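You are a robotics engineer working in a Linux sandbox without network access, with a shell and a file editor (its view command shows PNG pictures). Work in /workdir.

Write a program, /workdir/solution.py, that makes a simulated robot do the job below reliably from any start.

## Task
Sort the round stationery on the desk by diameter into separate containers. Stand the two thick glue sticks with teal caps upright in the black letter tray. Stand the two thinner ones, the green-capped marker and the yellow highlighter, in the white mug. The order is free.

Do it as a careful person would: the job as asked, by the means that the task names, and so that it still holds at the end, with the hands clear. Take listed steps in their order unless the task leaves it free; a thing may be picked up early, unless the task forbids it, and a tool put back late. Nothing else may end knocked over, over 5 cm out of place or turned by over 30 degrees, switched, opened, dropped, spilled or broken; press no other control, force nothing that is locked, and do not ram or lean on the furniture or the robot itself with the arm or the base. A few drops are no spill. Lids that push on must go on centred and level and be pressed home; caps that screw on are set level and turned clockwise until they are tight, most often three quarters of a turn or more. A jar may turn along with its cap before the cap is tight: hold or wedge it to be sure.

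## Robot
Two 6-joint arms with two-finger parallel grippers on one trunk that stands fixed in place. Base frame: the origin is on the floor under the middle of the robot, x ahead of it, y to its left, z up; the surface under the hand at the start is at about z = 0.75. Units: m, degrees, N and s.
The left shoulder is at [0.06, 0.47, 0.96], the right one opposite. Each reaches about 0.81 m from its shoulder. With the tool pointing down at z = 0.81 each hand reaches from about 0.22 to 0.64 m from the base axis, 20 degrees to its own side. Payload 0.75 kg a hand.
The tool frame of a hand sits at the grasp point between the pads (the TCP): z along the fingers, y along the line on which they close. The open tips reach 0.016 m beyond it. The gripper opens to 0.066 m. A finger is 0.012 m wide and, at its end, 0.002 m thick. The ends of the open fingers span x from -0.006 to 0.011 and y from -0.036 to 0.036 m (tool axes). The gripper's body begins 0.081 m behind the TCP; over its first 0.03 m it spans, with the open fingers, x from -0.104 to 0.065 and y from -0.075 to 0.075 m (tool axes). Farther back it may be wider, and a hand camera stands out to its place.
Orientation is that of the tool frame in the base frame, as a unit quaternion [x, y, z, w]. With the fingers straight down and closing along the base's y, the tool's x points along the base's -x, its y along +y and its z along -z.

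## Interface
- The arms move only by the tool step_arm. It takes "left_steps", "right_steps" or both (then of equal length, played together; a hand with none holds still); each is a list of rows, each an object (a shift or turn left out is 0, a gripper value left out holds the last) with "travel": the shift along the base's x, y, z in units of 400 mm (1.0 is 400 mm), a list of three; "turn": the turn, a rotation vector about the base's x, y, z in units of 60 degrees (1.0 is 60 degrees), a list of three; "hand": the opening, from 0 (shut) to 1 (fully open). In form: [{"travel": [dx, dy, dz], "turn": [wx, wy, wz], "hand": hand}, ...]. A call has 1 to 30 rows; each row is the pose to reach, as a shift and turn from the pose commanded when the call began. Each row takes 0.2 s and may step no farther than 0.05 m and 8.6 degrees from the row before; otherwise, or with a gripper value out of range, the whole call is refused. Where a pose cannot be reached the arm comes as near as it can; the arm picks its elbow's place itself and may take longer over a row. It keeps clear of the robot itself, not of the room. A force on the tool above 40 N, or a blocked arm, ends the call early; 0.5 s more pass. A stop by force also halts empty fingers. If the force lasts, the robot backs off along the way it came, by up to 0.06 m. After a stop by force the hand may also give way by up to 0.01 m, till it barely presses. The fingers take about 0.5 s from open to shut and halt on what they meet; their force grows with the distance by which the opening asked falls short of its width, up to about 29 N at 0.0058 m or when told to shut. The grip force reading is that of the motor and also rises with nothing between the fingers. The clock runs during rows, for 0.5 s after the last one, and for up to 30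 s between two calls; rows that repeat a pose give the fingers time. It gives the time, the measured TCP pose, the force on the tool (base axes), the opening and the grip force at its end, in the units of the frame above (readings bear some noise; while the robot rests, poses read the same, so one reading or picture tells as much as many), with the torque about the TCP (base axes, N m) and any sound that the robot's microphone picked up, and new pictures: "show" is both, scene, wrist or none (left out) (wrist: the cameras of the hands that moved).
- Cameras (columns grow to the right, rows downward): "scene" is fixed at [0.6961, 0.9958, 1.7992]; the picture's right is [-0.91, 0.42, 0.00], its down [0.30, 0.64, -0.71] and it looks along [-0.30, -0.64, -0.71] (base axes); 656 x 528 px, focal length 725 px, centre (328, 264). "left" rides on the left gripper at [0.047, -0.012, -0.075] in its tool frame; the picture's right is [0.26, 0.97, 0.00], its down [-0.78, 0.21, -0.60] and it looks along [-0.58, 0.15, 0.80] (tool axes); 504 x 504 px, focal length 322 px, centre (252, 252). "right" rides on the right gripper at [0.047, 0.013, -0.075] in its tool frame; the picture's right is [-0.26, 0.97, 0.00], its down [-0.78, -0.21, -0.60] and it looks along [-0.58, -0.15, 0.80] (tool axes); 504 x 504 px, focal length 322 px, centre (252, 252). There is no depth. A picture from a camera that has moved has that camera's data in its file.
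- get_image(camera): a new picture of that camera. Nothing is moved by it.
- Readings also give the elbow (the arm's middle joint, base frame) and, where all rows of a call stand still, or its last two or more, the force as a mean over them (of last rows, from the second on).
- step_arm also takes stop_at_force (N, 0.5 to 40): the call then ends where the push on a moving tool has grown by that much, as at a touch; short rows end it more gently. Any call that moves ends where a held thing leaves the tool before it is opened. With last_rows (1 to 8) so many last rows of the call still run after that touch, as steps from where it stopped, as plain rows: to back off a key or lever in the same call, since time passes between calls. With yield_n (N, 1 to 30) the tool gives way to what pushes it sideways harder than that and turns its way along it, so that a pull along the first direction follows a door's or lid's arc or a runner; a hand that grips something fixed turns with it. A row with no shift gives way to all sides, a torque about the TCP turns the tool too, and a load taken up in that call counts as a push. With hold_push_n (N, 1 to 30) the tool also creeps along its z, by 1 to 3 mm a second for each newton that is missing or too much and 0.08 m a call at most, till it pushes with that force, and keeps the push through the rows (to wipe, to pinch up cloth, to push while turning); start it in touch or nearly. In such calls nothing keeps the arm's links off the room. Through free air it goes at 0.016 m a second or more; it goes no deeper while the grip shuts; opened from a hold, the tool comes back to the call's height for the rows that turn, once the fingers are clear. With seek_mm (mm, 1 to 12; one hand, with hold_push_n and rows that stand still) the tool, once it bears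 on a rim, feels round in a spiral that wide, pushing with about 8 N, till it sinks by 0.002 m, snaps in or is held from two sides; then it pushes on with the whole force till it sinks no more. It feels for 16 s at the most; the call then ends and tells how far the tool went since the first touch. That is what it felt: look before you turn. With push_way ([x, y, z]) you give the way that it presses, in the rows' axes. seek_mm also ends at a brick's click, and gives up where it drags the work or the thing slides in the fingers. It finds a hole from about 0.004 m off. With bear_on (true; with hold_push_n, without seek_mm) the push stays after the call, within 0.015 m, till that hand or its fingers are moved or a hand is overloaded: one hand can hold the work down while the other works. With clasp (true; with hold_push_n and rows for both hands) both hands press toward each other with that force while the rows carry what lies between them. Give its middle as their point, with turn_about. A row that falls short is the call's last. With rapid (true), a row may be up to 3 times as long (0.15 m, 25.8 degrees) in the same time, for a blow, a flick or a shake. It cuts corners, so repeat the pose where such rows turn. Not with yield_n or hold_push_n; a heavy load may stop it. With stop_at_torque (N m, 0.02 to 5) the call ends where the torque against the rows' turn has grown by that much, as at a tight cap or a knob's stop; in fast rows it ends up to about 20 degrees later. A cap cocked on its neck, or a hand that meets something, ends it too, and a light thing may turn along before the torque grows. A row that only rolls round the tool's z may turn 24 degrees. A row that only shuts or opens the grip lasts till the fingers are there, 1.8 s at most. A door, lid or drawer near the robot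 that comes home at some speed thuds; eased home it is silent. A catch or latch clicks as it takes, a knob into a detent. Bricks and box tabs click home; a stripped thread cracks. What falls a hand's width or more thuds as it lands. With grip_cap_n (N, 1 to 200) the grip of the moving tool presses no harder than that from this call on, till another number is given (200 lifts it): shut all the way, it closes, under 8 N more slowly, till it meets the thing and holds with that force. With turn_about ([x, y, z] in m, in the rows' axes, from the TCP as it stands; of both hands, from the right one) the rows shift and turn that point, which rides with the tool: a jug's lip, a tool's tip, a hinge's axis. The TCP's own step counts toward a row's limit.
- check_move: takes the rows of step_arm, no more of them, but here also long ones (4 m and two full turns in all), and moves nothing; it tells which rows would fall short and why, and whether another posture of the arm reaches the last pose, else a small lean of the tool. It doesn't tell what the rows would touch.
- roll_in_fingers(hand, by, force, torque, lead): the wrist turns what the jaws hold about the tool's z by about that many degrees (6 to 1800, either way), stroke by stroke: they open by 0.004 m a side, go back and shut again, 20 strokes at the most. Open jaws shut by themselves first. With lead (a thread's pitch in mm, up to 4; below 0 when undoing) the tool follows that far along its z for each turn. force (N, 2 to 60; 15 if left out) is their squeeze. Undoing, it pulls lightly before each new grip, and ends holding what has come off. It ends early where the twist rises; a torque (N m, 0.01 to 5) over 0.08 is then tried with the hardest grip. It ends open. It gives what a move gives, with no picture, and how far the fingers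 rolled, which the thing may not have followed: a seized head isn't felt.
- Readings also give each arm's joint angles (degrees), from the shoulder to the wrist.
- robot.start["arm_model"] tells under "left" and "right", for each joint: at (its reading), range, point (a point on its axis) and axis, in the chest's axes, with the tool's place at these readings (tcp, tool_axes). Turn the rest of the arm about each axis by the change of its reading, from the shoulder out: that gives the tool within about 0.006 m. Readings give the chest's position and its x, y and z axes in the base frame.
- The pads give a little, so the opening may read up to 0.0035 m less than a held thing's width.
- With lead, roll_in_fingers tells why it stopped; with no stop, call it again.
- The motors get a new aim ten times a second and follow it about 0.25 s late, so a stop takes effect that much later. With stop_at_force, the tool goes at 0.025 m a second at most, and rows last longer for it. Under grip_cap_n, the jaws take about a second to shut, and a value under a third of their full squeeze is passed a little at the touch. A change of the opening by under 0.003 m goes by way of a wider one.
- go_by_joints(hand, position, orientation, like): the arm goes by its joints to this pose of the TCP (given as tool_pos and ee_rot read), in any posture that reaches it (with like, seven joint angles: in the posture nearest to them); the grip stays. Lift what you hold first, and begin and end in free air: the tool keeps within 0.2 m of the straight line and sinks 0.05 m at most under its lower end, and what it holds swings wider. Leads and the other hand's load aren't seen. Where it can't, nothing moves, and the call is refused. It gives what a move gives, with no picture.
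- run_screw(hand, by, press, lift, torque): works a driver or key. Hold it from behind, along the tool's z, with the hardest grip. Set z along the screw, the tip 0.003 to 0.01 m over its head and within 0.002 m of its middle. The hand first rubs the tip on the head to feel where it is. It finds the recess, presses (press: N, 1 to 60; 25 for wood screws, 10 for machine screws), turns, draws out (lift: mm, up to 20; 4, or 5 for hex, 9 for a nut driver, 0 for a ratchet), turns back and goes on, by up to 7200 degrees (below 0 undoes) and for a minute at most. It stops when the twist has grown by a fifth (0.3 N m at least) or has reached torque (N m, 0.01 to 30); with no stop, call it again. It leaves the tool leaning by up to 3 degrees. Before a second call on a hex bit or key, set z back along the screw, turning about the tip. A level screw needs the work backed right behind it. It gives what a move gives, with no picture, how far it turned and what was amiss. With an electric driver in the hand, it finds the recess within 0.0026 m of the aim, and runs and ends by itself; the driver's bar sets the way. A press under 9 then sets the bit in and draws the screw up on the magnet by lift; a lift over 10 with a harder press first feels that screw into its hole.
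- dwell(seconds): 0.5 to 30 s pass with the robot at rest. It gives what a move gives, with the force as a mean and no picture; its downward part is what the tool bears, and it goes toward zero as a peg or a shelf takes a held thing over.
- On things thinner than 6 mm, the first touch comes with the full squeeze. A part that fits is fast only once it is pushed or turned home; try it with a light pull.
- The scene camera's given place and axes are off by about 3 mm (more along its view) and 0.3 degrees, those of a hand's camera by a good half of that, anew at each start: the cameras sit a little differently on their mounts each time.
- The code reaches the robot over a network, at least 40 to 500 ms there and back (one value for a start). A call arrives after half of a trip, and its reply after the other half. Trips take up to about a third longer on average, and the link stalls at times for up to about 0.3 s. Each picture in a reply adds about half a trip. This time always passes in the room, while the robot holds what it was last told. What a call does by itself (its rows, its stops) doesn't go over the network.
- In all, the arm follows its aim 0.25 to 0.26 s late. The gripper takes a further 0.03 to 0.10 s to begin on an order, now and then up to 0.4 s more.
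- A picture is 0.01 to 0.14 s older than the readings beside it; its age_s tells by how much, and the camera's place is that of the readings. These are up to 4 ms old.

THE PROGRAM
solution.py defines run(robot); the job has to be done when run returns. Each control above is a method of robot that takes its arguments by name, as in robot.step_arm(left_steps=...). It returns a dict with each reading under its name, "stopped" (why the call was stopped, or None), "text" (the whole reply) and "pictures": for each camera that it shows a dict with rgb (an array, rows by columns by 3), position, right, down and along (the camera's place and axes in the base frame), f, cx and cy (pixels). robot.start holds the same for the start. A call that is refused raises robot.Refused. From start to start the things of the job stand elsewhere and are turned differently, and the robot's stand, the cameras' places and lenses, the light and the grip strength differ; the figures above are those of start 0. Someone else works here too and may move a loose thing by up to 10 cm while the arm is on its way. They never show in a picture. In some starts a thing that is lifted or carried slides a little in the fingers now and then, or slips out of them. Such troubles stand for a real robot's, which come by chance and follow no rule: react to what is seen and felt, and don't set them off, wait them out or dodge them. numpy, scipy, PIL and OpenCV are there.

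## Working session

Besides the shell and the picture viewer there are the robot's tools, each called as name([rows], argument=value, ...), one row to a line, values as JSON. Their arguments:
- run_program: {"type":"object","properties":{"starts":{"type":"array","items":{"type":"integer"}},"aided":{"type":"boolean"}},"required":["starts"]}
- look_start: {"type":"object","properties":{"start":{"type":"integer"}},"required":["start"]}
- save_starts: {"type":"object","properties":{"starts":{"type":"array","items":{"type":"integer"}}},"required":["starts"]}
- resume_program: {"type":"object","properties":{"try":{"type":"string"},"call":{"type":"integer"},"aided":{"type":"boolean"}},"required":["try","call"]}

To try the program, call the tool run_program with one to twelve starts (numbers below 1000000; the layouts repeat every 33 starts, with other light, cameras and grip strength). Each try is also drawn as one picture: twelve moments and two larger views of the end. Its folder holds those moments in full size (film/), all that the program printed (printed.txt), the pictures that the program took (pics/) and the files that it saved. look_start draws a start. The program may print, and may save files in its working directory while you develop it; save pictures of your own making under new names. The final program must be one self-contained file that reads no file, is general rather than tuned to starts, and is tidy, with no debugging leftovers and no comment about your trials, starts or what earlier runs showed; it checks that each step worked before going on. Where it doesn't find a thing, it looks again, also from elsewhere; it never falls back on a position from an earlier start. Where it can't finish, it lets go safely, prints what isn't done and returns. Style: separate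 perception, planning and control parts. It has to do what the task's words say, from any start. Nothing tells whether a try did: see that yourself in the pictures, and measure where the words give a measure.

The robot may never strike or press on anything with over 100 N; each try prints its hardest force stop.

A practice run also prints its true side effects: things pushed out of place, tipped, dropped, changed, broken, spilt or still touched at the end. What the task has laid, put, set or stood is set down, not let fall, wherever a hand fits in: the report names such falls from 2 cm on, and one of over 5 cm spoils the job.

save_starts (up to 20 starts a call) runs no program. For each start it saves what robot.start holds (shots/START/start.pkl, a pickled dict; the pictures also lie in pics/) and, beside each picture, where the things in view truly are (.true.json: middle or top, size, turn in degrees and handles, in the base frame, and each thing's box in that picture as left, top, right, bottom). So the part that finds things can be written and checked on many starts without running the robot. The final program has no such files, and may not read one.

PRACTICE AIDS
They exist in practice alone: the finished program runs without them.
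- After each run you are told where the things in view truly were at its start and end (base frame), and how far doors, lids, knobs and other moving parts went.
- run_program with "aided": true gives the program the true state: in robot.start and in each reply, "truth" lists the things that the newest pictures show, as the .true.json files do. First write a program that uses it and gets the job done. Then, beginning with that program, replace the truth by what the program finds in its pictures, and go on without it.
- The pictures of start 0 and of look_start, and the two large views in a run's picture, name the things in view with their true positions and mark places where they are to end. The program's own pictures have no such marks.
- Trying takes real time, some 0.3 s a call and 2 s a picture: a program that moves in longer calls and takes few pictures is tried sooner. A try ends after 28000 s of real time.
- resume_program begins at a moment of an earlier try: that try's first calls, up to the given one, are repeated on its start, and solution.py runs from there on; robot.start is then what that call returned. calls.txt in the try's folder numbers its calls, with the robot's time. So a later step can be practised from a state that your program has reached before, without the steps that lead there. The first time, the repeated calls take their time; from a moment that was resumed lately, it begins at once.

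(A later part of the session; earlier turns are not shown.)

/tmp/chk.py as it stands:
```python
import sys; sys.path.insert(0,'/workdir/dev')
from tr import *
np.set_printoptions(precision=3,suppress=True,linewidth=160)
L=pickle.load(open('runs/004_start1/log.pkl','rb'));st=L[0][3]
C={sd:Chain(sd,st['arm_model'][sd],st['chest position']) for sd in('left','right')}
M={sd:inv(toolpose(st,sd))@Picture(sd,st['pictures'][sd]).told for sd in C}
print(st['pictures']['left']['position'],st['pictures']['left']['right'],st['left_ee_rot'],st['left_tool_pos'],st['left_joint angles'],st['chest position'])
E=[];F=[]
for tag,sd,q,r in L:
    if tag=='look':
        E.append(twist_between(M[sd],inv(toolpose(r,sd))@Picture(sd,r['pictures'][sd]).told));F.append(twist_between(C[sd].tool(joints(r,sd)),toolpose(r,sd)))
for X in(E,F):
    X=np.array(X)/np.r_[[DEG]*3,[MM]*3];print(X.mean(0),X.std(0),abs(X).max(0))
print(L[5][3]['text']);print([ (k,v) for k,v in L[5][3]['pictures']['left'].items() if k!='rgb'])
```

```bash
cd /workdir; cat src/4_world.py; cat dev/hook.py dev/chk.py
```

```text
# ---------------------------------------------------------------- perception: where everything is

def about(origin, pivot):
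    """Matrix that restates a twist about origin as one about pivot."""
    A = np.eye(6)
    A[3:, :3] = np.cross(np.eye(3), pivot - origin).T
    return A


class Frame:
    """A pose to be estimated: in the base frame, or in the tool frame of the hand that carries it."""

    def __init__(self, slot, T=None, hand=None):
        self.slot, self.T, self.hand = slice(slot, slot + 6), T, hand


class Thing(Frame):
    def __init__(self, slot, name, shape):
        super().__init__(slot)
        self.name, self.shape = name, shape
        self.witnesses = ()     # the cameras that confirmed it at the last look
        self.eyes = {}          # for each camera: from where its picture was last used
        self.imprint = None     # while it is held: how it looks from the hand

    @property
    def is_settled(self):
        """Whether two cameras have agreed on its place."""
        return self.T is not None and len(self.eyes) > 1


class Belief:
    """Kalman filter over the arms' joint offsets, the cameras' mounts and the poses of the things."""

    ARM_ERROR = np.r_[np.array([1.0, 0.3, 0.3, 2.8, 2.0, 2.8]) * DEG, [3.5 * MM] * 3]
    ARM_DRIFT = np.r_[np.array([0.05, 0.05, 0.05, 0.15, 0.15, 0.15]) * DEG, [0.5 * MM] * 3]
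    HAND_CAMERA, SCENE_CAMERA = np.repeat([0.2 * DEG, 1.5 * MM], 3), np.repeat([0.35 * DEG, 4 * MM], 3)

    def __init__(self, start, shapes):
        self.chains = {side: Chain(side, start["arm_model"][side], start["chest position"]) for side in SIDES}
        self.joints, self.told, self.openings = {}, {}, {}
        self.arm_slots = {"left": slice(0, 9), "right": slice(9, 18)}
        self.arm_errors = np.zeros(18)
        self.things = [Thing(36 + 6 * k, name, shape) for k, (name, shape) in enumerate(shapes)]
        self.P = np.diag(np.r_[self.ARM_ERROR, self.ARM_ERROR, self.HAND_CAMERA, self.HAND_CAMERA,
                               self.SCENE_CAMERA, np.zeros(6 * len(shapes))] ** 2)
        self.read(start)
        self.cameras = {side: Frame(18 + 6 * k, inv(self.told[side]) @ told_pose(start["pictures"][side]), side)
                        for k, side in enumerate(SIDES)}
        self.cameras["scene"] = Frame(30, told_pose(start["pictures"]["scene"]))
        self.frames = list(self.cameras.values()) + self.things

    def read(self, reply):
        """Takes in the readings. An arm's errors drift a little as it moves."""
        for side, slot in self.arm_slots.items():
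            joints = np.radians(np.delete(reply[side + "_joint angles"], 2))
            self.P[slot, slot] += np.diag(self.ARM_DRIFT ** 2) * abs(joints - self.joints.get(side, joints)).max()
            self.joints[side], self.openings[side] = joints, reply[side + "_width"]
            self.told[side] = pose(Rotation.from_quat(reply[side + "_ee_rot"]).as_matrix(), reply[side + "_tool_pos"])

    def offsets(self, side):
        return self.arm_errors[self.arm_slots[side]][:6]

    def shift(self, side):
        return self.arm_errors[self.arm_slots[side]][6:]

    def posture(self, side):
        return self.joints[side] + self.offsets(side)

    def tool(self, side):
        """The tool's true pose."""
        true, read = self.chains[side].tool([self.posture(side), self.joints[side]])
        return shifted(true, self.shift(side)) @ inv(read) @ self.told[side]

    def where(self, frame):
        return self.tool(frame.hand) @ frame.T if frame.hand else frame.T

    def slopes(self, frame, pivot):
        """The frame's twist about pivot for a unit change of each state."""
        J, tool = np.zeros((6, len(self.P))), np.eye(4)
        if frame.hand:
            tool = self.tool(frame.hand)
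            joints = self.chains[frame.hand].jacobian(self.posture(frame.hand))
            J[:, self.arm_slots[frame.hand]] = np.hstack([about(tool[:3, 3], pivot) @ joints, np.eye(6)[:, 3:]])
        J[:, frame.slot] = about((tool @ frame.T)[:3, 3], pivot) @ np.kron(np.eye(2), tool[:3, :3])
        return J

    def seen_by(self, camera, thing):
        """Slopes of the thing's pose, as that camera sees it."""
        pivot = self.where(thing)[:3, 3]
        return self.slopes(thing, pivot) - self.slopes(self.cameras[camera], pivot)

    def aim(self, picture):
        picture.T = self.where(self.cameras[picture.camera])

    def place(self, thing, T, spread, hand=None):
        """Starts a thing afresh at T, uncertain by spread (degrees about x, y and z, then mm along them)."""
        free = np.eye(6)
        free[:3, :3] -= thing.shape.is_round * np.outer(T[:3, 2], T[:3, 2])
        self.P[thing.slot], self.P[:, thing.slot] = 0, 0
        self.P[thing.slot, thing.slot] = free @ np.diag(spread * np.repeat([DEG, MM], 3)) ** 2 @ free
        thing.T, thing.hand, thing.eyes, thing.imprint = T, hand, {}, None

    def equations(self, picture, thing, match):
        """A match as six equations for the states: their slopes, their misses and the misses' inverse covariance."""
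        T = self.where(thing)
        slopes, misses = match.equations(T, T[:3, 3])
        basis, slopes = np.linalg.qr(slopes)
        A = slopes @ self.seen_by(picture.camera, thing)
        return A, basis.T @ misses, inv(A @ self.P @ A.T + np.eye(len(A)))

    def surprise(self, picture, thing, match):
        _, misses, weights = self.equations(picture, thing, match)
        return misses @ weights @ misses

    def fuse(self, picture, thing, match):
        total = np.zeros(len(self.P))
        for _ in range(3):
            A, misses, weights = self.equations(picture, thing, match)
            gain = self.P @ A.T @ weights
            step = gain @ (misses + A @ total) - total
            total += step
            self.arm_errors = self.arm_errors + step[:18]
            for frame in self.frames:
                if frame.T is not None:
                    frame.T = twisted(frame.T, step[frame.slot])
            self.aim(picture)
        self.P = self.P - gain @ A @ self.P
        self.P = (self.P + self.P.T) / 2

    def save(self):
        return self.P.copy(), self.arm_errors, [dict(vars(frame)) for frame in self.frames]

    def restore(self, saved):
        self.P, self.arm_errors = saved[0].copy(), saved[1]
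        for frame, fields in zip(self.frames, saved[2]):
            vars(frame).update(fields)

    def distance(self, points, without=()):
        """Distance from points to the nearest known thing."""
        gaps = [thing.shape.distance(carry(inv(self.where(thing)), points))
                for thing in self.things if thing.T is not None and thing not in without]
        return np.min(gaps, 0) if gaps else np.ones(points.shape[:-1])

    def arm_balls(self, side):
        middles, radii = self.chains[side].balls(self.posture(side), self.openings[side])
        return middles + self.shift(side), radii


class World(Belief):
    """Keeps the belief in line with the pictures, and finds things anew that are not where they were."""

    AREA = np.array([[0.17, -0.62], [0.80, 0.68]])
    RESTING, LOOSE = (0.3, 0.3, 6, 8, 8, 0.4), (9, 9, 9, 7, 7, 6)
    GRIPPED = (1, 1.5, 1, 1.5, 1, 1.5)

    def __init__(self, start):
        super().__init__(start, [("mug", Mug()), ("marker", MARKER), ("highlighter", HIGHLIGHTER),
                                 ("first glue stick", GLUE_STICK), ("second glue stick", GLUE_STICK),
                                 ("letter tray", Tray()), ("monitor", Monitor())])
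        self.mug, self.marker, self.highlighter, *self.sticks, self.tray, self.monitor = self.things
        self.rng = np.random.default_rng(0)
        self.handle_weighed_at = np.zeros(3)

    def held(self, side):
        return next((thing for thing in self.things if thing.hand == side), None)

    def grasp(self, rod, side):
        """Notes that the pads have closed on the rod, which centres it between them."""
        T = inv(self.tool(side)) @ rod.T
        self.place(rod, pose(turn(1, np.arctan2(T[0, 2], T[2, 2])), T[:3, 3] * (1, 0, 1)), self.GRIPPED, side)

    def release(self, rod):
        """Notes that the rod was let go: it comes to rest upright or flat, or else leans on something."""
        T = self.where(rod)
        rest = max(rod.shape.rests(), key=lambda rest: rest[:3, 2] @ T[:3, 2])
        rest = shifted(rest, (T[0, 3], T[1, 3], self.level(T[:3, 3])))
        rests = rest[:3, 2] @ T[:3, 2] > 0.99 and abs(rest[2, 3] - T[2, 3]) < 0.006
        self.place(rod, *((rest, self.RESTING) if rests else (T, self.LOOSE)))
        rod.witnesses = ()

    def lose(self, thing):
        thing.T, thing.hand, thing.witnesses = None, None, ()

    def home(self, rod):
        return self.tray if rod in self.sticks else self.mug

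    def is_home(self, rod):
        """Whether the rod stands in its container."""
        home = self.home(rod)
        if rod.T is None or home.T is None or rod.hand:
            return False
        T = inv(home.T) @ rod.T
        foot = T[:3, 3] - np.sign(T[2, 2]) * T[:3, 2] * rod.shape.length / 2
        if home is self.tray:
            return T[2, 2] > np.cos(8 * DEG) and foot[2] < 0.012 and np.all(abs(foot[:2]) < home.shape.half - 0.01)
        return abs(T[2, 2]) > np.cos(45 * DEG) and foot[2] < 0.04 and norm(foot[:2]) < home.shape.radius

    def observe(self, reply):
        self.read(reply)
        pictures = [Picture(camera, reply["pictures"][camera]) for camera in ("scene", *SIDES) if camera in reply["pictures"]]
        for picture in pictures:
            self.aim(picture)
            side = picture.camera
            picture.blank_robot([self.arm_balls(arm) for arm in SIDES if arm != side],
                                (self.told[side], self.openings[side]) if side in SIDES else None)
            if side in SIDES:
                self.align(picture)
        for thing in sorted(self.things, key=lambda thing: not thing.hand):
            (self.track if thing.hand else self.revise)(thing, pictures)
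        self.weigh_handle(pictures)

    def align(self, picture):
        """Corrects what is known of an arm by fitting all known things at once to its hand's picture.

        If they do not show where they should, it tries again as if nothing were known of that arm."""
        things = [thing for thing in self.things if thing.T is not None and thing.shape.is_round and not thing.hand]
        outlines = [Outline(picture, thing.shape, thing.T, self.hiding(thing)) for thing in things]
        in_view = [(thing, outline) for thing, outline in zip(things, outlines) if outline.measure(1)[2].sum() >= 20]
        slot, pivot = self.arm_slots[picture.camera], picture.T[:3, 3]
        J = self.slopes(self.cameras[picture.camera], pivot)
        for doubt in (0, 1) if len(in_view) > 1 else ():
            P = self.P.copy()
            P[slot, slot] += doubt * np.diag(self.ARM_ERROR ** 2)
            twist = best_twist([outline for _, outline in in_view], pivot, 1.5 * J @ P @ J.T, self.rng)
            matches = [(thing, Match(picture, thing.shape, twisted(thing.T, about(pivot, thing.T[:3, 3]) @ twist),
                                     np.diag(np.repeat([DEG, 3 * MM], 3) ** 2), self.hiding(thing), self.rng))
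                       for thing, _ in in_view]
            good = [(thing, match) for thing, match in matches if match.shown >= 18 and match.quality >= 0.8]
            if len(good) > 1:
                self.P = P
                for thing, match in good:
                    if self.surprise(picture, thing, match) < 40:
                        self.take_in(picture, thing, match)
                return

    def take_in(self, picture, thing, match):
        """Fuses a match, unless that camera has shown the thing from the same place before."""
        eye = inv(self.where(thing)) @ picture.T[:, 3]
        if norm(eye - thing.eyes.get(picture.camera, 0)) > 0.02:
            self.fuse(picture, thing, match)
            thing.eyes = {**thing.eyes, picture.camera: inv(self.where(thing)) @ picture.T[:, 3]}

    def hiding(self, thing):
        others = [(one.shape, inv(self.where(one))) for one in self.things if one is not thing and one.T is not None]
        return occlusion(lambda points: np.min([np.ones(len(points))] + [s.distance(carry(T, points)) for s, T in others], 0))

    def follow(self, thing, pictures):
        """Fits the thing to each picture where it is believed to be, and takes in the good fits."""
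        matches, hidden = [], self.hiding(thing)
        thing.witnesses = ()
        for picture in pictures:
            self.aim(picture)
            T, J = self.where(thing), self.seen_by(picture.camera, thing)
            floor = np.repeat([0.1 * DEG, 0.6 * thing.shape.slack + 0.3 * MM], 3)
            match = Match(picture, thing.shape, T, J @ self.P @ J.T + np.diag(floor ** 2), hidden, self.rng)
            matches.append(match)
            if match.shown >= 15 and match.quality >= 0.8 * thing.shape.clean:
                thing.witnesses += (picture.camera,)
                self.take_in(picture, thing, match)
        return matches

    def track(self, rod, pictures):
        """Follows a held rod, which may have slid in the fingers."""
        picture = next(picture for picture in pictures if picture.camera == rod.hand)
        self.aim(picture)
        slide = rod.imprint and rod.imprint.slide(picture, self.hiding(rod), self.rng)
        if slide:
            motion, covariance = slide
            self.place(rod, motion @ rod.T, self.GRIPPED, rod.hand)
            slopes = about(Imprint.PADS, rod.T[:3, 3])[:, [1, 3, 5]]
            self.P[rod.slot, rod.slot] += slopes @ covariance @ slopes.T
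        self.follow(rod, pictures)
        rod.imprint = rod.imprint or Imprint(picture, rod.shape, rod.T, self.cameras[rod.hand].T)

    def revise(self, thing, pictures):
        """Follows the thing; where the pictures are in doubt about it, weighs other places against this one."""
        clean = thing.shape.clean

        def merit(matches):
            return sum(m.shown - 2.5 * clean * m.missed for m in matches)

        def is_clean(matches):
            return thing.witnesses and sum((1 - clean) * m.shown - clean * m.missed for m in matches) >= 0

        before, is_settled = self.save(), thing.is_settled
        best, to_beat = before, 0
        if thing.T is not None:
            matches = self.follow(thing, pictures)
            is_denied = any(m.missed >= 10 and m.quality < 0.6 * clean for m in matches)
            if is_clean(matches) or is_settled and (thing is self.monitor or not is_denied):
                return
            if not thing.witnesses and any(m.missed >= 10 and m.quality < 0.45 * clean for m in matches):
                self.lose(thing)
            best, to_beat = self.save(), max(merit(matches), 0) + (20 if is_settled and thing.witnesses else 5)
        for picture in pictures:
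            self.restore(before)
            self.aim(picture)
            for T, spread, oddness in self.guesses(thing, picture):
                self.restore(before)
                self.place(thing, T, spread)
                matches = self.follow(thing, [picture])
                if not thing.witnesses or matches[0].share < 0.3 or self.is_twin(thing, picture):
                    continue
                matches += self.follow(thing, [one for one in pictures if one is not picture])
                thing.witnesses += (picture.camera,)
                if merit(matches) - oddness > to_beat:
                    best, to_beat = self.save(), merit(matches) - oddness + 2
                    if is_clean(matches) and len(thing.witnesses) > 1 and not oddness:
                        return
        self.restore(best)

    def is_twin(self, thing, picture):
        """Whether the picture has the thing's cap where that of another of its kind is known to be."""
        def to_cap(one):
            return (self.where(one) @ (0, 0, 0.03, 1) - picture.T[:, 3])[:3]
        return any(norm(np.cross(to_cap(twin), unit(to_cap(thing)))) < 0.018 for twin in self.things
                   if twin is not thing and twin.shape is thing.shape and twin.T is not None)

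    def level(self, point):
        """Height of the surface under a point."""
        inside = self.tray.T is not None and np.all(abs(inv(self.tray.T) @ np.r_[point, 1])[:2] < self.tray.shape.half)
        return DESK + inside * self.tray.shape.floor

    def guesses(self, thing, picture):
        """Poses, with their uncertainty, at which the picture may show the thing."""
        shape = thing.shape
        if not isinstance(shape, Rod):
            tiles = np.mgrid[0.3:0.7:0.15, -0.45:0.65:0.15, DESK:1:1].reshape(3, -1).T
            anchors = [shifted(rest, tile) for tile in tiles for rest in shape.rests()]
            step = 0.005 if thing is self.mug else 0.0125
            return [(T, self.RESTING, 0) for T in sweep(picture, shape, anchors, 0.075, step, 5)]
        anchors, eye = [], picture.T[:3, 3]
        for pixel, area in colour_spots(picture, shape):
            ray = picture.rays(pixel)
            depth = (DESK + 0.04 - eye[2]) / min(ray[2], -1e-6)
            spot = eye + depth * ray
            if np.all((spot[:2] > self.AREA[0]) & (spot[:2] < self.AREA[1])) and 1e-4 < area * (depth / picture.f) ** 2 < 0.01:
                for rest in shape.rests():
                    for start, end, _ in [band for band in shape.bands if band[1] - band[0] > 0.02]:
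                        band = rest[:3] @ (0, 0, (start + end - shape.length) / 2, 1) + self.level(spot) * UP
                        anchors.append(shifted(rest, eye + ray * (band[2] - eye[2]) / ray[2] - band + self.level(spot) * UP))
        standing = sweep(picture, shape, [T for T in anchors if T[2, 2] > 0.5], 0.018, 0.003, 3)
        flat = sweep(picture, shape, [T for T in anchors if T[2, 2] < 0.5], 0.018, 0.003, 4)
        leaning = [] if self.mug.T is None or not anchors else sweep(
            picture, shape, [self.mug.T @ T for T in self.mug.shape.leans(shape)], 0.003, 0.003, 3)
        return ([(T, self.RESTING, 0) for T in standing] + [(T, self.RESTING, 14 * bool(shape.stripes)) for T in flat]
                + [(T, self.LOOSE, 8) for T in leaning] + [(T, self.LOOSE, 28) for T in flat[:2]])

    def weigh_handle(self, pictures):
        """Gathers what the pictures tell of the way that the mug's handle points."""
        if self.mug.T is None:
            return
        mug, foot = self.mug.shape, self.mug.T[:3, 3]
        evidence = mug.evidence * (norm(foot - self.handle_weighed_at) < 0.012)
        hidden = occlusion(lambda points: np.minimum(self.distance(points, [self.mug]),
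                                                     tube_distance(points - foot, -1, mug.radius, 0, mug.height)))
        for picture in pictures:
            if picture.camera in self.mug.witnesses:
                self.aim(picture)
                evidence = evidence + handle_evidence(picture, mug, self.mug.T, hidden)
        mug.weigh_handle(evidence)
        self.handle_weighed_at = foot


# ---- development harness
import pickle, time, traceback, builtins
_NAMES={'mug':'mug','marker':'marker pen','highlighter':'highlighter','first glue stick':'glue stick','second glue stick':'glue stick','letter tray':'tray','monitor':'right monitor power key'}
_LINES=[]
def _log(*a): _LINES.append(' '.join(str(x) for x in a))
def _pack(r,k):
    if not isinstance(r,dict): return r
    r=dict(r)
    if r.get('pictures'):
        pickle.dump({c:{**p,'rgb':cv2.imencode('.png',np.ascontiguousarray(p['rgb']))[1].tobytes()} for c,p in r['pictures'].items()},open('look_%03d.pkl'%k,'wb'))
        r['pictures']=k
    return r
class _Rec:
    def __init__(s,robot): s.r=robot;s.start=robot.start;s.Refused=robot.Refused;s.log=[('start',{},_pack(robot.start,0))]
    def __getattr__(s,n):
        def f(**k):
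            try: r=getattr(s.r,n)(**k)
            except s.Refused as e: s.log.append((n,k,str(e)));raise
            s.log.append((n,k,_pack(r,len(s.log))));return r
        return f
def _short(w,r):
    out=[]
    for t in w.things:
        tag=t.name[:3]+('@' if t.hand else ':')
        if t.T is None: out.append(tag+'-');continue
        E=w.where(t);c=[]
        for x in r.get('truth',[]):
            if x['name']==_NAMES[t.name]:
                p=np.array(x.get('centre',x.get('top')),float)
                if t is w.mug: p=p-.019*heading(x['yaw']*DEG)-.0475*UP
                if t is w.tray: p=p-.004*UP
                if t is w.monitor: p=p+[-.04,.002,-.116]
                c.append(E[:3,3]-p)
        if t in w.sticks and len(c)==1 and norm(c[0])>.03: c=[]
        e='%.0f,%.0f,%.0f'%tuple(min(c,key=norm)/MM+0) if c else '(%.0f,%.0f,%.0f)'%tuple(E[:3,3]/MM)
        a=np.degrees(np.arccos(np.clip(E[2,2],-1,1)))
        out.append(tag+e.replace('-0','0')+''.join(sorted(c[0].upper() for c in t.witnesses))+('^%d'%a if isinstance(t.shape,Rod) and 3<a and abs(a-90*(not t.shape.stripes))>3 else ''))
    return ' '.join(out)
def _instrument(n):
    global print
    said=[]
    def print(*a,**k):
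        _log('[%d] !!'%n(),*a);m=' '.join(map(str,a))
        if said.count(m)<2: builtins.print('[%d]'%n(),m[:110] if 'Traceback' not in m else m)
        said.append(m)
    ob=World.observe
    def observe(w,r):
        t=time.process_time();ob(w,r);_log(' [%d] look %.0fs'%(n(),time.process_time()-t),_short(w,r))
    World.observe=observe
    gl=Arm.glide
    def glide(a,goal,*x,**y):
        k=n();gl(a,goal,*x,**y);m=twist_between(a.world.tool(a.side),goal)
        _log(' [%d] glide x%d miss %s %.1fdeg'%(n(),n()-k,(m[3:]/MM).round(1),norm(m[:3])/DEG))
    Arm.glide=glide
    ap=Job.approach
    def approach(j,m):
        T=m.anchor.T@m.goal@(inv(m.rod.T) if m.rod.hand else np.eye(4))
        _log('[%d] %s %s %s cost %.1f tilt %.0f q %s route %d open %.0f at %s'%(n(),'SET' if m.rod.hand else 'PICK',m.rod.name,m.side,m.cost,np.degrees(np.arccos(np.clip(-T[2,2],-1,1))*-np.sign(T[2,0])),np.degrees(m.posture).round().astype(int),len(m.route),m.opening/MM,(T[:3,3]/MM).round().astype(int)),'in '+m.anchor.name,'LEEWAY'*bool(m.leeway))
        def held():
            if m.rod.hand: _log('   held',(m.rod.T[:3,3]/MM).round(1),'%.1f'%np.degrees(np.arctan2(m.rod.T[0,2],m.rod.T[2,2])),'width %.1f'%(j.world.openings[m.side]/MM))
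        held();ap(j,m);held()
    Job.approach=approach
    sl=Imprint.slide
    def slide(s,*a):
        r=sl(s,*a)
        if r: print('SLID %.1fdeg'%np.degrees(np.arctan2(r[0][0,2],r[0][2,2])),((r[0]@np.r_[s.PADS,1])[:3]-s.PADS).round(4)/MM)
        return r
    Imprint.slide=slide
    pv=Planner.plan_view
    def plan_view(p,side,point,tried):
        r=pv(p,side,point,tried);_log('[%d] VIEW'%n(),side,(point/MM).round(),r[0] is not None);return r
    Planner.plan_view=plan_view
_run=run
def run(robot):
    rec=_Rec(robot);_instrument(lambda:len(rec.log)-1)
    try: _run(rec)
    except Exception: print(traceback.format_exc())
    finally: pickle.dump(rec.log,open('log.pkl','wb'));open('trace.txt','w').write('\n'.join(_LINES)+'\n')
import sys,re,glob,numpy as np
for d in sorted(sum([glob.glob('/workdir/runs/'+a+'*') for a in sys.argv[1:]],[]),key=lambda d:(d.split('_')[0],int(d.split('start')[-1]))):
    try: L=open(d+'/trace.txt').read().split('\n')
    except: continue
    out=[];last={}
    for l in L:
        m=re.match(r' \[(\d+)\] look (\d+)s (.*)',l)
        if m:
            T=[(a,b,np.array([int(x) for x in c.split(',')]),w) for a,b,c,w in re.findall(r'(\w{3})([:@])(-?\d+,-?\d+,-?\d+)(\S*)',m[3])]
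            med=np.median([t[2] for t in T if t[0] not in('mon','let')],0) if T else 0
            cur={a:'%s%s%s%s'%(a,b,','.join('%d'%x for x in e-med),w) for a,b,e,w in T if np.linalg.norm(e-med)>(14 if a in('let','mon') else 6.5)}
            cur.update({a:a+':-' for a in re.findall(r'(\w{3}):-(?: |$)',m[3])})
            new=[v for a,v in cur.items() if a not in last]+['(%s ok)'%a for a in last if a not in cur and last[a]>1]
            if new and m[1]!='0': out.append('[%s]'%m[1]+' '.join(new))
            last={a:last.get(a,0)+1 for a in cur}
        elif 'LEEWAY' in l or 'SET' in l and 'in monitor' in l: out.append(l[:l.index(' cost')]+(' LEEWAY' if 'LEEWAY' in l else ' RELAY'))
        elif 'glide' in l:
            e=np.array(re.search(r'miss \[(.*)\]',l)[1].split(),float)
            if np.linalg.norm(e[:2])>4.5 or abs(e[2])>11: out.append(l.strip())
    print(d.split('/')[-1],'views',sum('VIEW' in l for l in L),' '.join(out))
```

```bash
cd /workdir; cat src/5_planning.py; ls runs | tail -20; ls runs/013_start14 | head -40
```

```text
# ---------------------------------------------------------------- planning

class Setback(Exception):
    """A step did not work out and has to be planned again."""


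@dataclass
class Move:
    """A straight way in to a pose at which a rod is grasped or set down."""
    side: str
    rod: Thing
    anchor: Thing           # the thing to which the goal is fixed
    goal: np.ndarray        # in the anchor's frame: the tool's pose for a grasp, else the rod's
    posture: np.ndarray
    opening: float
    cost: float
    leeway: float           # by how much it may cut into the margins round other things
    way_out: np.ndarray = None      # from the goal to the hover pose
    route: list = None              # postures that lead to the hover pose


class Space:
    """The room that one arm has, given all that is known."""

    MARGINS = {Rod: 0.003, Mug: 0.003, Tray: 0.005, Monitor: 0.009}
    PLATFORM = (-0.4, -0.63, 0), (0.175, 0.63, 0.833)
    POLE = (-0.4, -0.08, 0), (-0.1, 0.08, 2)
    HAND_HULL = np.array([(-0.015, 0, -0.105), (0, 0, -0.03), (0, 0, -0.18)]), np.array([0.11, 0.06, 0.06])

    def __init__(self, world, side, leeway=0.0, other_posture=None):
        self.world, self.side, self.leeway, self.chain = world, side, leeway, world.chains[side]
        chain, q = world.chains[other(side)], world.posture(other(side)) if other_posture is None else other_posture
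        links = chain.link_balls(q)
        self.other_arm = (np.vstack([carry(chain.tool(q), self.HAND_HULL[0]), links[0]]),
                          np.r_[self.HAND_HULL[1], links[1]])
        self.things = [thing for thing in world.things if thing.T is not None and not thing.hand]
        tops = [thing.T[2, 3] + abs(thing.T[2, 2]) * thing.shape.length / 2 for thing in self.things
                if isinstance(thing.shape, Rod)]
        self.ceiling = max(tops + [DESK + 0.1]) + 0.02

    def postures(self, T):
        return self.chain.postures(shifted(T, -self.world.shift(self.side)))

    def tool(self, q):
        return shifted(self.chain.tool(q), self.world.shift(self.side))

    def line(self, posture, A, B, count=None):
        """Postures that take the tool straight from A to B, starting near posture; None if there are none."""
        twist = twist_between(A, B)
        count = count or int(max(norm(twist[3:]) / 0.012, norm(twist[:3]) / (4 * DEG))) + 1
        options, possible = self.chain.postures(np.array([
            shifted(twisted(A, twist * k / count), -self.world.shift(self.side)) for k in range(count + 1)]), 0.01)
        wrist = abs(options[0] - posture).sum(1).argmin()
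        smooth = abs(np.diff(options[:, wrist], axis=0)).max() < 14 * DEG
        return options[:, wrist] if smooth and possible[1:, wrist].all() else None

    def room(self, points, radii, without=None):
        """How far balls stay from all things, beyond the margins."""
        return np.min([thing.shape.distance(carry(inv(thing.T), points)) - self.MARGINS[type(thing.shape)]
                       for thing in self.things if thing is not without] + [np.ones(points.shape[:-1])], 0
                      ) - radii + self.leeway

    def gap(self, q, opening, load=None, without=None, aloft=False):
        """For each posture: the least room that the arm, and its load (rod, pose in the hand), have."""
        middles, radii = self.chain.balls(q, opening)
        middles, is_tip = middles + self.world.shift(self.side), radii < 0.0135
        is_tip[2 * sum(len(xs) for xs, *_ in Chain.FINGER):] = False
        radii = radii + np.where(is_tip, 0, 0.003)
        radii[-10:] += 0.006
        height = middles[..., 2] - radii - (self.ceiling - 0.01 if aloft else DESK)
        robot = [box_distance(middles, *box) for box in (self.PLATFORM, self.POLE)]
        robot += [tube_distance(middles - chain.shoulder, -1, 0.1, -0.2, 0.04) for chain in self.world.chains.values()]
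        robot.append((norm(middles[..., None, :] - self.other_arm[0], axis=-1) - self.other_arm[1]).min(-1) - 0.03)
        gaps = [self.room(middles, radii, without), (np.min(robot, 0) - radii - 0.004)[..., :-4],
                np.where(is_tip & (height > -0.002) & (not aloft), 1, height)]
        if load is not None:
            middles, radii = load[0].shape.balls()
            middles = carry(self.tool(q) @ load[1], middles)
            gaps.append(self.room(middles, radii, load[0]) + (0 if aloft else 0.003))
            gaps += [middles[..., 2] - radii - self.ceiling + 0.01] if aloft else []
        return np.min([gap.min(-1) for gap in gaps], 0)

    def load(self):
        rod = self.world.held(self.side)
        return rod and (rod, rod.T)

    def ways_out(self, T, opening, load, slanted=False):
        """Straight shifts that bring the hand, and its load, from T to above all loose things."""
        middles, radii = self.chain.hand_balls(opening)
        if load is not None:
            middles, radii = np.vstack([middles, carry(load[1], load[0].shape.balls()[0])]), np.r_[radii, load[0].shape.balls()[1]]
        rise = max(self.ceiling + 0.012 - np.min(carry(T, middles)[:, 2] - radii), 0)
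        ways = [-T[:3, 2], unit(UP - T[:3, 2]), UP] if load is None else [UP, unit(UP - T[:3, 2])]
        ways += [unit(UP + 0.8 * aside) for aside in heading(np.arange(0, 360, 45) * DEG)] if slanted else []
        return [way * rise / way[2] for way in ways if way[2] > 0.55]

    def way_out(self, posture, T, ways, *burden):
        """The first of the ways that has about as much room as any: its shift, its postures and its room."""
        lines = [(way, self.line(posture, T, shifted(T, way))) for way in ways]
        found = [(way, line, self.gap(line[1:], *burden).min()) for way, line in lines if line is not None]
        enough = min(max([gap for *_, gap in found], default=0) - MM, 0.008)
        return next((entry for entry in found if entry[2] >= enough), (None, None, -1))

    def lowered(self, posture):
        """The lowest pose straight under the tool's at which neither the hand nor its load runs into anything."""
        (rod, H), T = self.load(), self.tool(posture)
        middles, radii = rod.shape.balls()
        while True:
            lower = shifted(T, -0.003 * UP)
            line, places = self.line(posture, T, lower), carry(lower @ H, middles)
            if (line is None or self.gap(line[1:], 2 * rod.shape.radius, (rod, H)).min() < -0.003
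                    or np.min(places[:, 2] - radii) < self.world.level(places[0])):
                return T
            posture, T = line[-1], lower

    def route(self, start, goal, opening, load, rng):
        """Postures that lead from start to goal above all loose things; None if there are none.

        With a load, the wrist stays bent to the same side."""
        ends = np.array([start, goal])
        end_gaps = np.minimum(self.gap(ends, opening, load, aloft=True) - 2 * MM, 0.008)
        front = min(self.tool(ends)[:, 0, 3].min(), 0.35) - (0.04 if load else 0.15)

        def is_free(q):
            nearness = np.maximum(1 - abs(q[:, None] - ends).max(-1) / (25 * DEG), 0)
            needed = (0.008 + nearness * (end_gaps - 0.008)).min(1)
            is_bent = (load is None) | (q[:, 4] * np.sign(start[4]) > min(abs(start[4]) - DEG, 10 * DEG))
            return (self.gap(q, opening, load, aloft=True) > needed) & (self.tool(q)[:, 0, 3] > front) & is_bent

        def is_open(a, b):
            return is_free(np.linspace(a, b, int(abs(b - a).max() / (2.5 * DEG)) + 3)[1:-1]).all()

        if is_open(start, goal):
            return [goal]
        noise = rng.normal(size=(900, 6)) * rng.uniform(0.2, 1.5, (900, 1)) * np.radians([15, 15, 18, 25, 25, 25])
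        nodes = start + rng.uniform(-0.1, 1.1, (900, 1)).clip(0, 1) * (goal - start) + noise
        nodes = nodes[np.all((nodes > Chain.LIMITS[:, 0] + 0.1) & (nodes < Chain.LIMITS[:, 1] - 0.1), 1)]
        nodes = np.vstack([ends, nodes[is_free(nodes) & (abs(nodes[:, 4]) > 0.15)][:200]])
        lengths = norm((nodes[:, None] - nodes) * (2, 2, 2, 1, 1, 0.7), axis=-1) ** 1.2 + 0.4
        proven = set()
        for _ in range(250):
            before, chain = dijkstra(lengths, indices=0, return_predecessors=True)[1], [1]
            while before[chain[0]] >= 0:
                chain.insert(0, before[chain[0]])
            if chain[0] != 0:
                return None
            for edge in zip(chain, chain[1:]):
                if edge not in proven and not is_open(*nodes[list(edge)]):
                    lengths[edge] = lengths[edge[::-1]] = np.inf
                    break
                proven.add(edge)
            else:
                return list(nodes[chain[1:]])
        return None


def awkwardness(q):
    """Cost of postures with a straight wrist, a stretched elbow or a joint near its end."""
    to_end = np.minimum(q - Chain.LIMITS[:, 0], Chain.LIMITS[:, 1] - q)
    return (np.maximum(1 - abs(q[..., 4]) / (40 * DEG), 0) ** 2 * 4 + np.maximum(1 - q[..., 2] / (70 * DEG), 0) * 2
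            + np.sum(np.maximum(1 - to_end / (20 * DEG), 0) ** 2, -1))


def tightness(gap):
    return np.where(gap > 0, 0.012 / (np.maximum(gap, 0) + 0.004), np.inf)


class Planner:
    LOOKOUT = np.radians([35, -25, 95, 0, 82, 0])

    def __init__(self, world):
        self.world, self.rng = world, np.random.default_rng(1)
        self.shunned = []       # moves that did not work out

    def grips(self, rod, into):
        """Poses of the rod in the hand, each with its cost: held near an end, the rest pointing away from the hand."""
        shape, found = rod.shape, []
        for angle in np.arange(-90, 91, 7.5) * DEG:
            reach = (shape.radius - 0.0032 - 0.0025 * np.cos(angle)) / max(abs(np.sin(angle)), 0.01)
            between_pads = np.array([0.0025, 0, max(0.0135 - reach, 0.003)])
            for way in (1,) if into is self.world.tray else (1, -1):
                R = turn(1, np.pi * (way > 0) - angle)
                for from_end, dislike in ((0.006 + 0.13 * shape.length, 0), (0.012, 0.8), (0.4 * shape.length, 1.0)):
                    H = pose(R, between_pads - way * (shape.length / 2 - from_end) * R[:, 2])
                    found.append((H, dislike + 2.0 * (way < 0)))
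        return found

    def spots(self, rod, into, leeway):
        """Poses in which the rod may be set down in a container or on the desk (None), with their costs."""
        world, shape, yaws = self.world, rod.shape, np.arange(0, 360, 15) * DEG
        if into is world.mug:
            feet = np.vstack([np.zeros(3), 0.007 * heading(yaws[::4]), 0.014 * heading(yaws[::2]), 0.02 * heading(yaws[1::2])])
            leans = np.radians([-16, -10, -5, 0, 5, 10, 16])
            yaw, lean, foot = (a.ravel() for a in np.meshgrid(yaws, leans, range(len(feet))))
            R, feet = turn(2, yaw) @ turn(1, lean), feet[foot]
            floor = into.shape.floor + 0.6 * shape.radius * abs(np.sin(lean)) - 0.5 * MM
            poses = into.T @ pose(R, feet + floor[:, None] * UP + R[..., 2] * shape.length / 2)
            off_middle = norm((feet + np.array([0, 0.07])[:, None, None] * R[..., 2])[..., :2], axis=-1)
            costs = np.interp(off_middle[0], (0, 0.014, 0.02), (0.8, 0, 0.6)) + 100 * np.maximum(0.018 - off_middle[1], 0)
            costs += 0.7 * (abs(lean) < 9 * DEG)
        else:
            if into is world.tray:
                grid = np.mgrid[-0.06:0.061:0.03, -0.105:0.106:0.035, 0:1].reshape(3, -1).T
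                places, costs = carry(into.T, grid + (into.shape.floor - MM) * UP), 8 * norm(grid, axis=1)
            else:
                places = np.mgrid[0.36:0.53:0.04, -0.2:0.21:0.04, DESK:1:1].reshape(3, -1).T
                places = places[[world.level(place) == DESK for place in places]]
                costs = 5 * norm(places[:, :2] - (0.42, 0), axis=1)
            rests = [pose(turn(2, yaw), shape.length / 2 * UP) for yaw in yaws] if shape.stripes else []
            if into is None:
                rests += [pose(lying(yaw) @ turn(2, roll), shape.radius * UP) for yaw in yaws[::2] for roll in (0, np.pi)]
            poses = np.array([shifted(rest, place) for place in places for rest in rests])
            costs = np.repeat(costs, len(rests)) + 3 * (poses[:, 2, 2] < 0.5) * bool(shape.stripes)
        middles, radii = shape.balls()
        room = Space(world, "left", leeway).room(carry(poses, middles[1:]), radii[1:], rod).min(1)
        costs = costs + (0.6 * tightness(room) if into is world.mug else tightness(room) + 3 * np.maximum(1 - room / 0.06, 0))
        best = np.argsort(costs)[:min(np.isfinite(costs).sum(), 900)]
        return poses[best], costs[best]

    def ranked(self, space, tools, costs, start, *burden, keep_wrist=False):
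        """The tool poses that the arm can take, the best first: (cost, index, posture)."""
        options, possible = space.postures(tools)
        bend = options[..., 4] * np.sign(start[4]) if keep_wrist else abs(options[..., 4])
        index, wrist = np.nonzero(possible & (bend > 12 * DEG) & np.isfinite(costs)[:, None])
        q = options[index, wrist]
        if not len(q):
            return []
        costs = costs[index] + awkwardness(q) + tightness(space.gap(q, *burden))
        costs += 0.12 * norm(q - start, axis=1) + self.rng.uniform(0, 0.05, len(q))
        for move in self.shunned:
            likeness = np.sum(tools[index, :3, :3] * space.tool(move.posture)[:3, :3], (1, 2))
            costs += (move.side == space.side) * (likeness > 2.85)
        return [(costs[k], index[k], q[k]) for k in np.argsort(costs) if np.isfinite(costs[k])]

    def settings(self, space, rod, H, into, spots, start):
        """Ways to set down a rod that is held as H, the best first."""
        poses, costs = spots
        if into is self.world.mug and H[:3, 2] @ H[:3, 3] > 0:
            poses = poses @ pose(turn(1, np.pi))
        tools, shut = poses @ inv(H), 2 * rod.shape.radius
        opening = shut + (0.01 if into is self.world.mug else 0.02)
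        for cost, k, q in self.ranked(space, tools, costs, start, opening, None, rod, keep_wrist=True)[:25]:
            up = space.ways_out(tools[k], shut, (rod, H))[0]
            ways = [up] + [poses[k][:3, 2] * up[2] / poses[k][2, 2]] * (into is self.world.mug)
            way, line, gap = space.way_out(q, tools[k], ways, shut, (rod, H), rod)
            if gap > 0 and space.gap(line[-1:], shut, (rod, H), rod, True)[0] > 0 and space.way_out(
                    q, tools[k], space.ways_out(tools[k], opening, None), opening, None, rod)[2] > 0:
                anchor = into or self.world.monitor
                yield Move(space.side, rod, anchor, inv(anchor.T) @ poses[k], line[-1], opening, cost, space.leeway, way)

    def plan_setting(self, side, into, leeway):
        rod, space, start = self.world.held(side), Space(self.world, side, leeway), self.world.posture(side)
        for move in self.settings(space, rod, rod.T, into, self.spots(rod, into, leeway), start):
            move.route = space.route(start, move.posture, 2 * rod.shape.radius, space.load(), self.rng)
            if move.route:
                return move
        return None

    def graspings(self, space, rod, grips):
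        """Grasps that an arm can take, the best first: (cost, posture, tool pose, opening, grip number)."""
        axis = rod.T[:3, 2]
        is_flat = abs(axis[2]) < 0.7
        level = unit(np.cross(UP, axis)) if is_flat else unit(np.cross(axis, (1, 0, 0)))
        T = pose(np.array([np.cross(level, axis), level, axis]).T, rod.T[:3, 3])
        rolls = np.radians([0, 12, -12, 22, -22, 180, 192, 168, 202, 158] if is_flat else np.arange(0, 360, 15))
        tools = (T @ pose(turn(2, rolls)) @ inv(np.array([H for H, _ in grips]))[:, None]).reshape(-1, 4, 4)
        tilts = np.arccos(np.clip(-tools[:, 2, 2], -1, 1)) * -np.sign(tools[:, 2, 0])
        costs = np.repeat([cost for _, cost in grips], len(rolls)) + 0.8 * (tilts - 20 * DEG) ** 2
        found = []
        for spare, dislike in ((0.022, 0), (0.011, 1.2), (0.006, 2.4))[:2 + (space.leeway > 0)]:
            opening = 2 * rod.shape.radius + spare
            middles, radii = space.chain.hand_balls(opening)
            sunk = self.world.level(T[:3, 3]) + 0.6 * MM - np.min(carry(tools, middles[:4])[..., 2] - radii[:4], 1)
            back = np.maximum(sunk, 0) / np.maximum(-tools[:, 2, 2], 0.1)
            raised = shifted(tools, -back[:, None] * tools[:, :3, 2])
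            ranked = self.ranked(space, raised, np.where(back < 0.004, costs + 600 * back + dislike, np.inf),
                                 self.world.posture(space.side), opening, None, rod)
            found += [(cost, q, raised[k], opening, k // len(rolls)) for cost, k, q in ranked]
        return sorted(found, key=lambda entry: entry[0])

    def plan_grasp(self, rod, into, leeway):
        """The best grasp from which the rod can be set down there; the other arm is taken to be at its lookout."""
        grips, spots, moves, onward = self.grips(rod, into), self.spots(rod, into, leeway), [], {}
        for side in SIDES:
            space = Space(self.world, side, leeway, self.LOOKOUT)
            for cost, q, tool, opening, grip in self.graspings(space, rod, grips)[:400]:
                if len(moves) > 3 and cost + min(onward.values()) > sorted(m.cost for m in moves)[3]:
                    break
                load = rod, grips[grip][0]
                key = side, grip, q[4] > 0
                if key not in onward:
                    setting = next(self.settings(space, *load, into, spots, q), None)
                    onward[key] = setting.cost if setting else np.inf
                if onward[key] == np.inf:
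                    continue
                way, line, gap = space.way_out(q, tool, space.ways_out(tool, opening, None), opening, None, rod)
                shut = 2 * rod.shape.radius
                if gap > 0 and space.gap(line[-1:], opening, None, rod, True)[0] > 0 and space.way_out(
                        q, tool, space.ways_out(tool, shut, load, True), shut, load, rod)[2] > -2 * MM:
                    total = cost + onward[key] + 0.5 * tightness(gap) + awkwardness(line).max()
                    moves.append(Move(side, rod, rod, inv(rod.T) @ tool, line[-1], opening, total, leeway, way))
        for move in sorted(moves, key=lambda move: move.cost)[:12]:
            space = Space(self.world, move.side, leeway, self.LOOKOUT)
            move.route = space.route(self.world.posture(move.side), move.posture, FULL_OPENING, None, self.rng)
            if move.route:
                return move
        return None

    def plan_view(self, side, point, tried):
        """A route to a posture from which the hand's camera has a clear view of a point, unlike the eyes tried."""
        world, space = self.world, Space(self.world, side)
        yaw, tilt, roll, away = (a.ravel() for a in np.meshgrid(
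            np.arange(0, 360, 20) * DEG, np.radians([0, 20, 40]), (0, np.pi), (0.26, 0.36)))
        R = turn(2, yaw) @ turn(1, np.pi - tilt) @ turn(2, roll)
        eyes = point - away[:, None] * (R @ unit(np.array([-0.2, 0, 1])))
        tools = pose(R, eyes - R @ world.cameras[side].T[:3, 3])
        sights = point + np.linspace(0.25, 1, 25)[:, None] * (eyes - point)[:, None]
        blocked = np.minimum(world.distance(sights), (norm(sights[..., None, :] - space.other_arm[0], axis=-1)
                                                      - space.other_arm[1]).min(-1) + 0.04).min(1) < 0.005
        costs = 4.0 * blocked + sum(3 * np.exp(-norm(eyes - eye, axis=1) / 0.1) for eye in tried)
        for _, k, q in self.ranked(space, tools, costs, world.posture(side), FULL_OPENING, None, None, True)[:5]:
            route = space.route(world.posture(side), q, FULL_OPENING, None, self.rng)
            if route:
                return route, eyes[k]
        return None, None
010_start2
010_start3
010_start7
011_start3
012_start1
012_start2
012_start3
012_start7
013_start0
013_start10
013_start11
013_start12
013_start13
013_start14
013_start15
013_start4
013_start5
013_start6
013_start8
013_start9
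calls.txt
film
film.png
log.pkl
look_000.pkl
look_005.pkl
look_008.pkl
look_011.pkl
look_014.pkl
look_017.pkl
look_020.pkl
look_023.pkl
look_024.pkl
look_029.pkl
look_032.pkl
look_035.pkl
look_038.pkl
look_041.pkl
look_046.pkl
look_049.pkl
look_052.pkl
look_055.pkl
look_057.pkl
look_059.pkl
look_062.pkl
look_064.pkl
look_067.pkl
look_071.pkl
look_073.pkl
look_075.pkl
look_077.pkl
look_079.pkl
look_082.pkl
look_085.pkl
look_087.pkl
look_090.pkl
look_095.pkl
look_099.pkl
look_102.pkl
look_104.pkl
```

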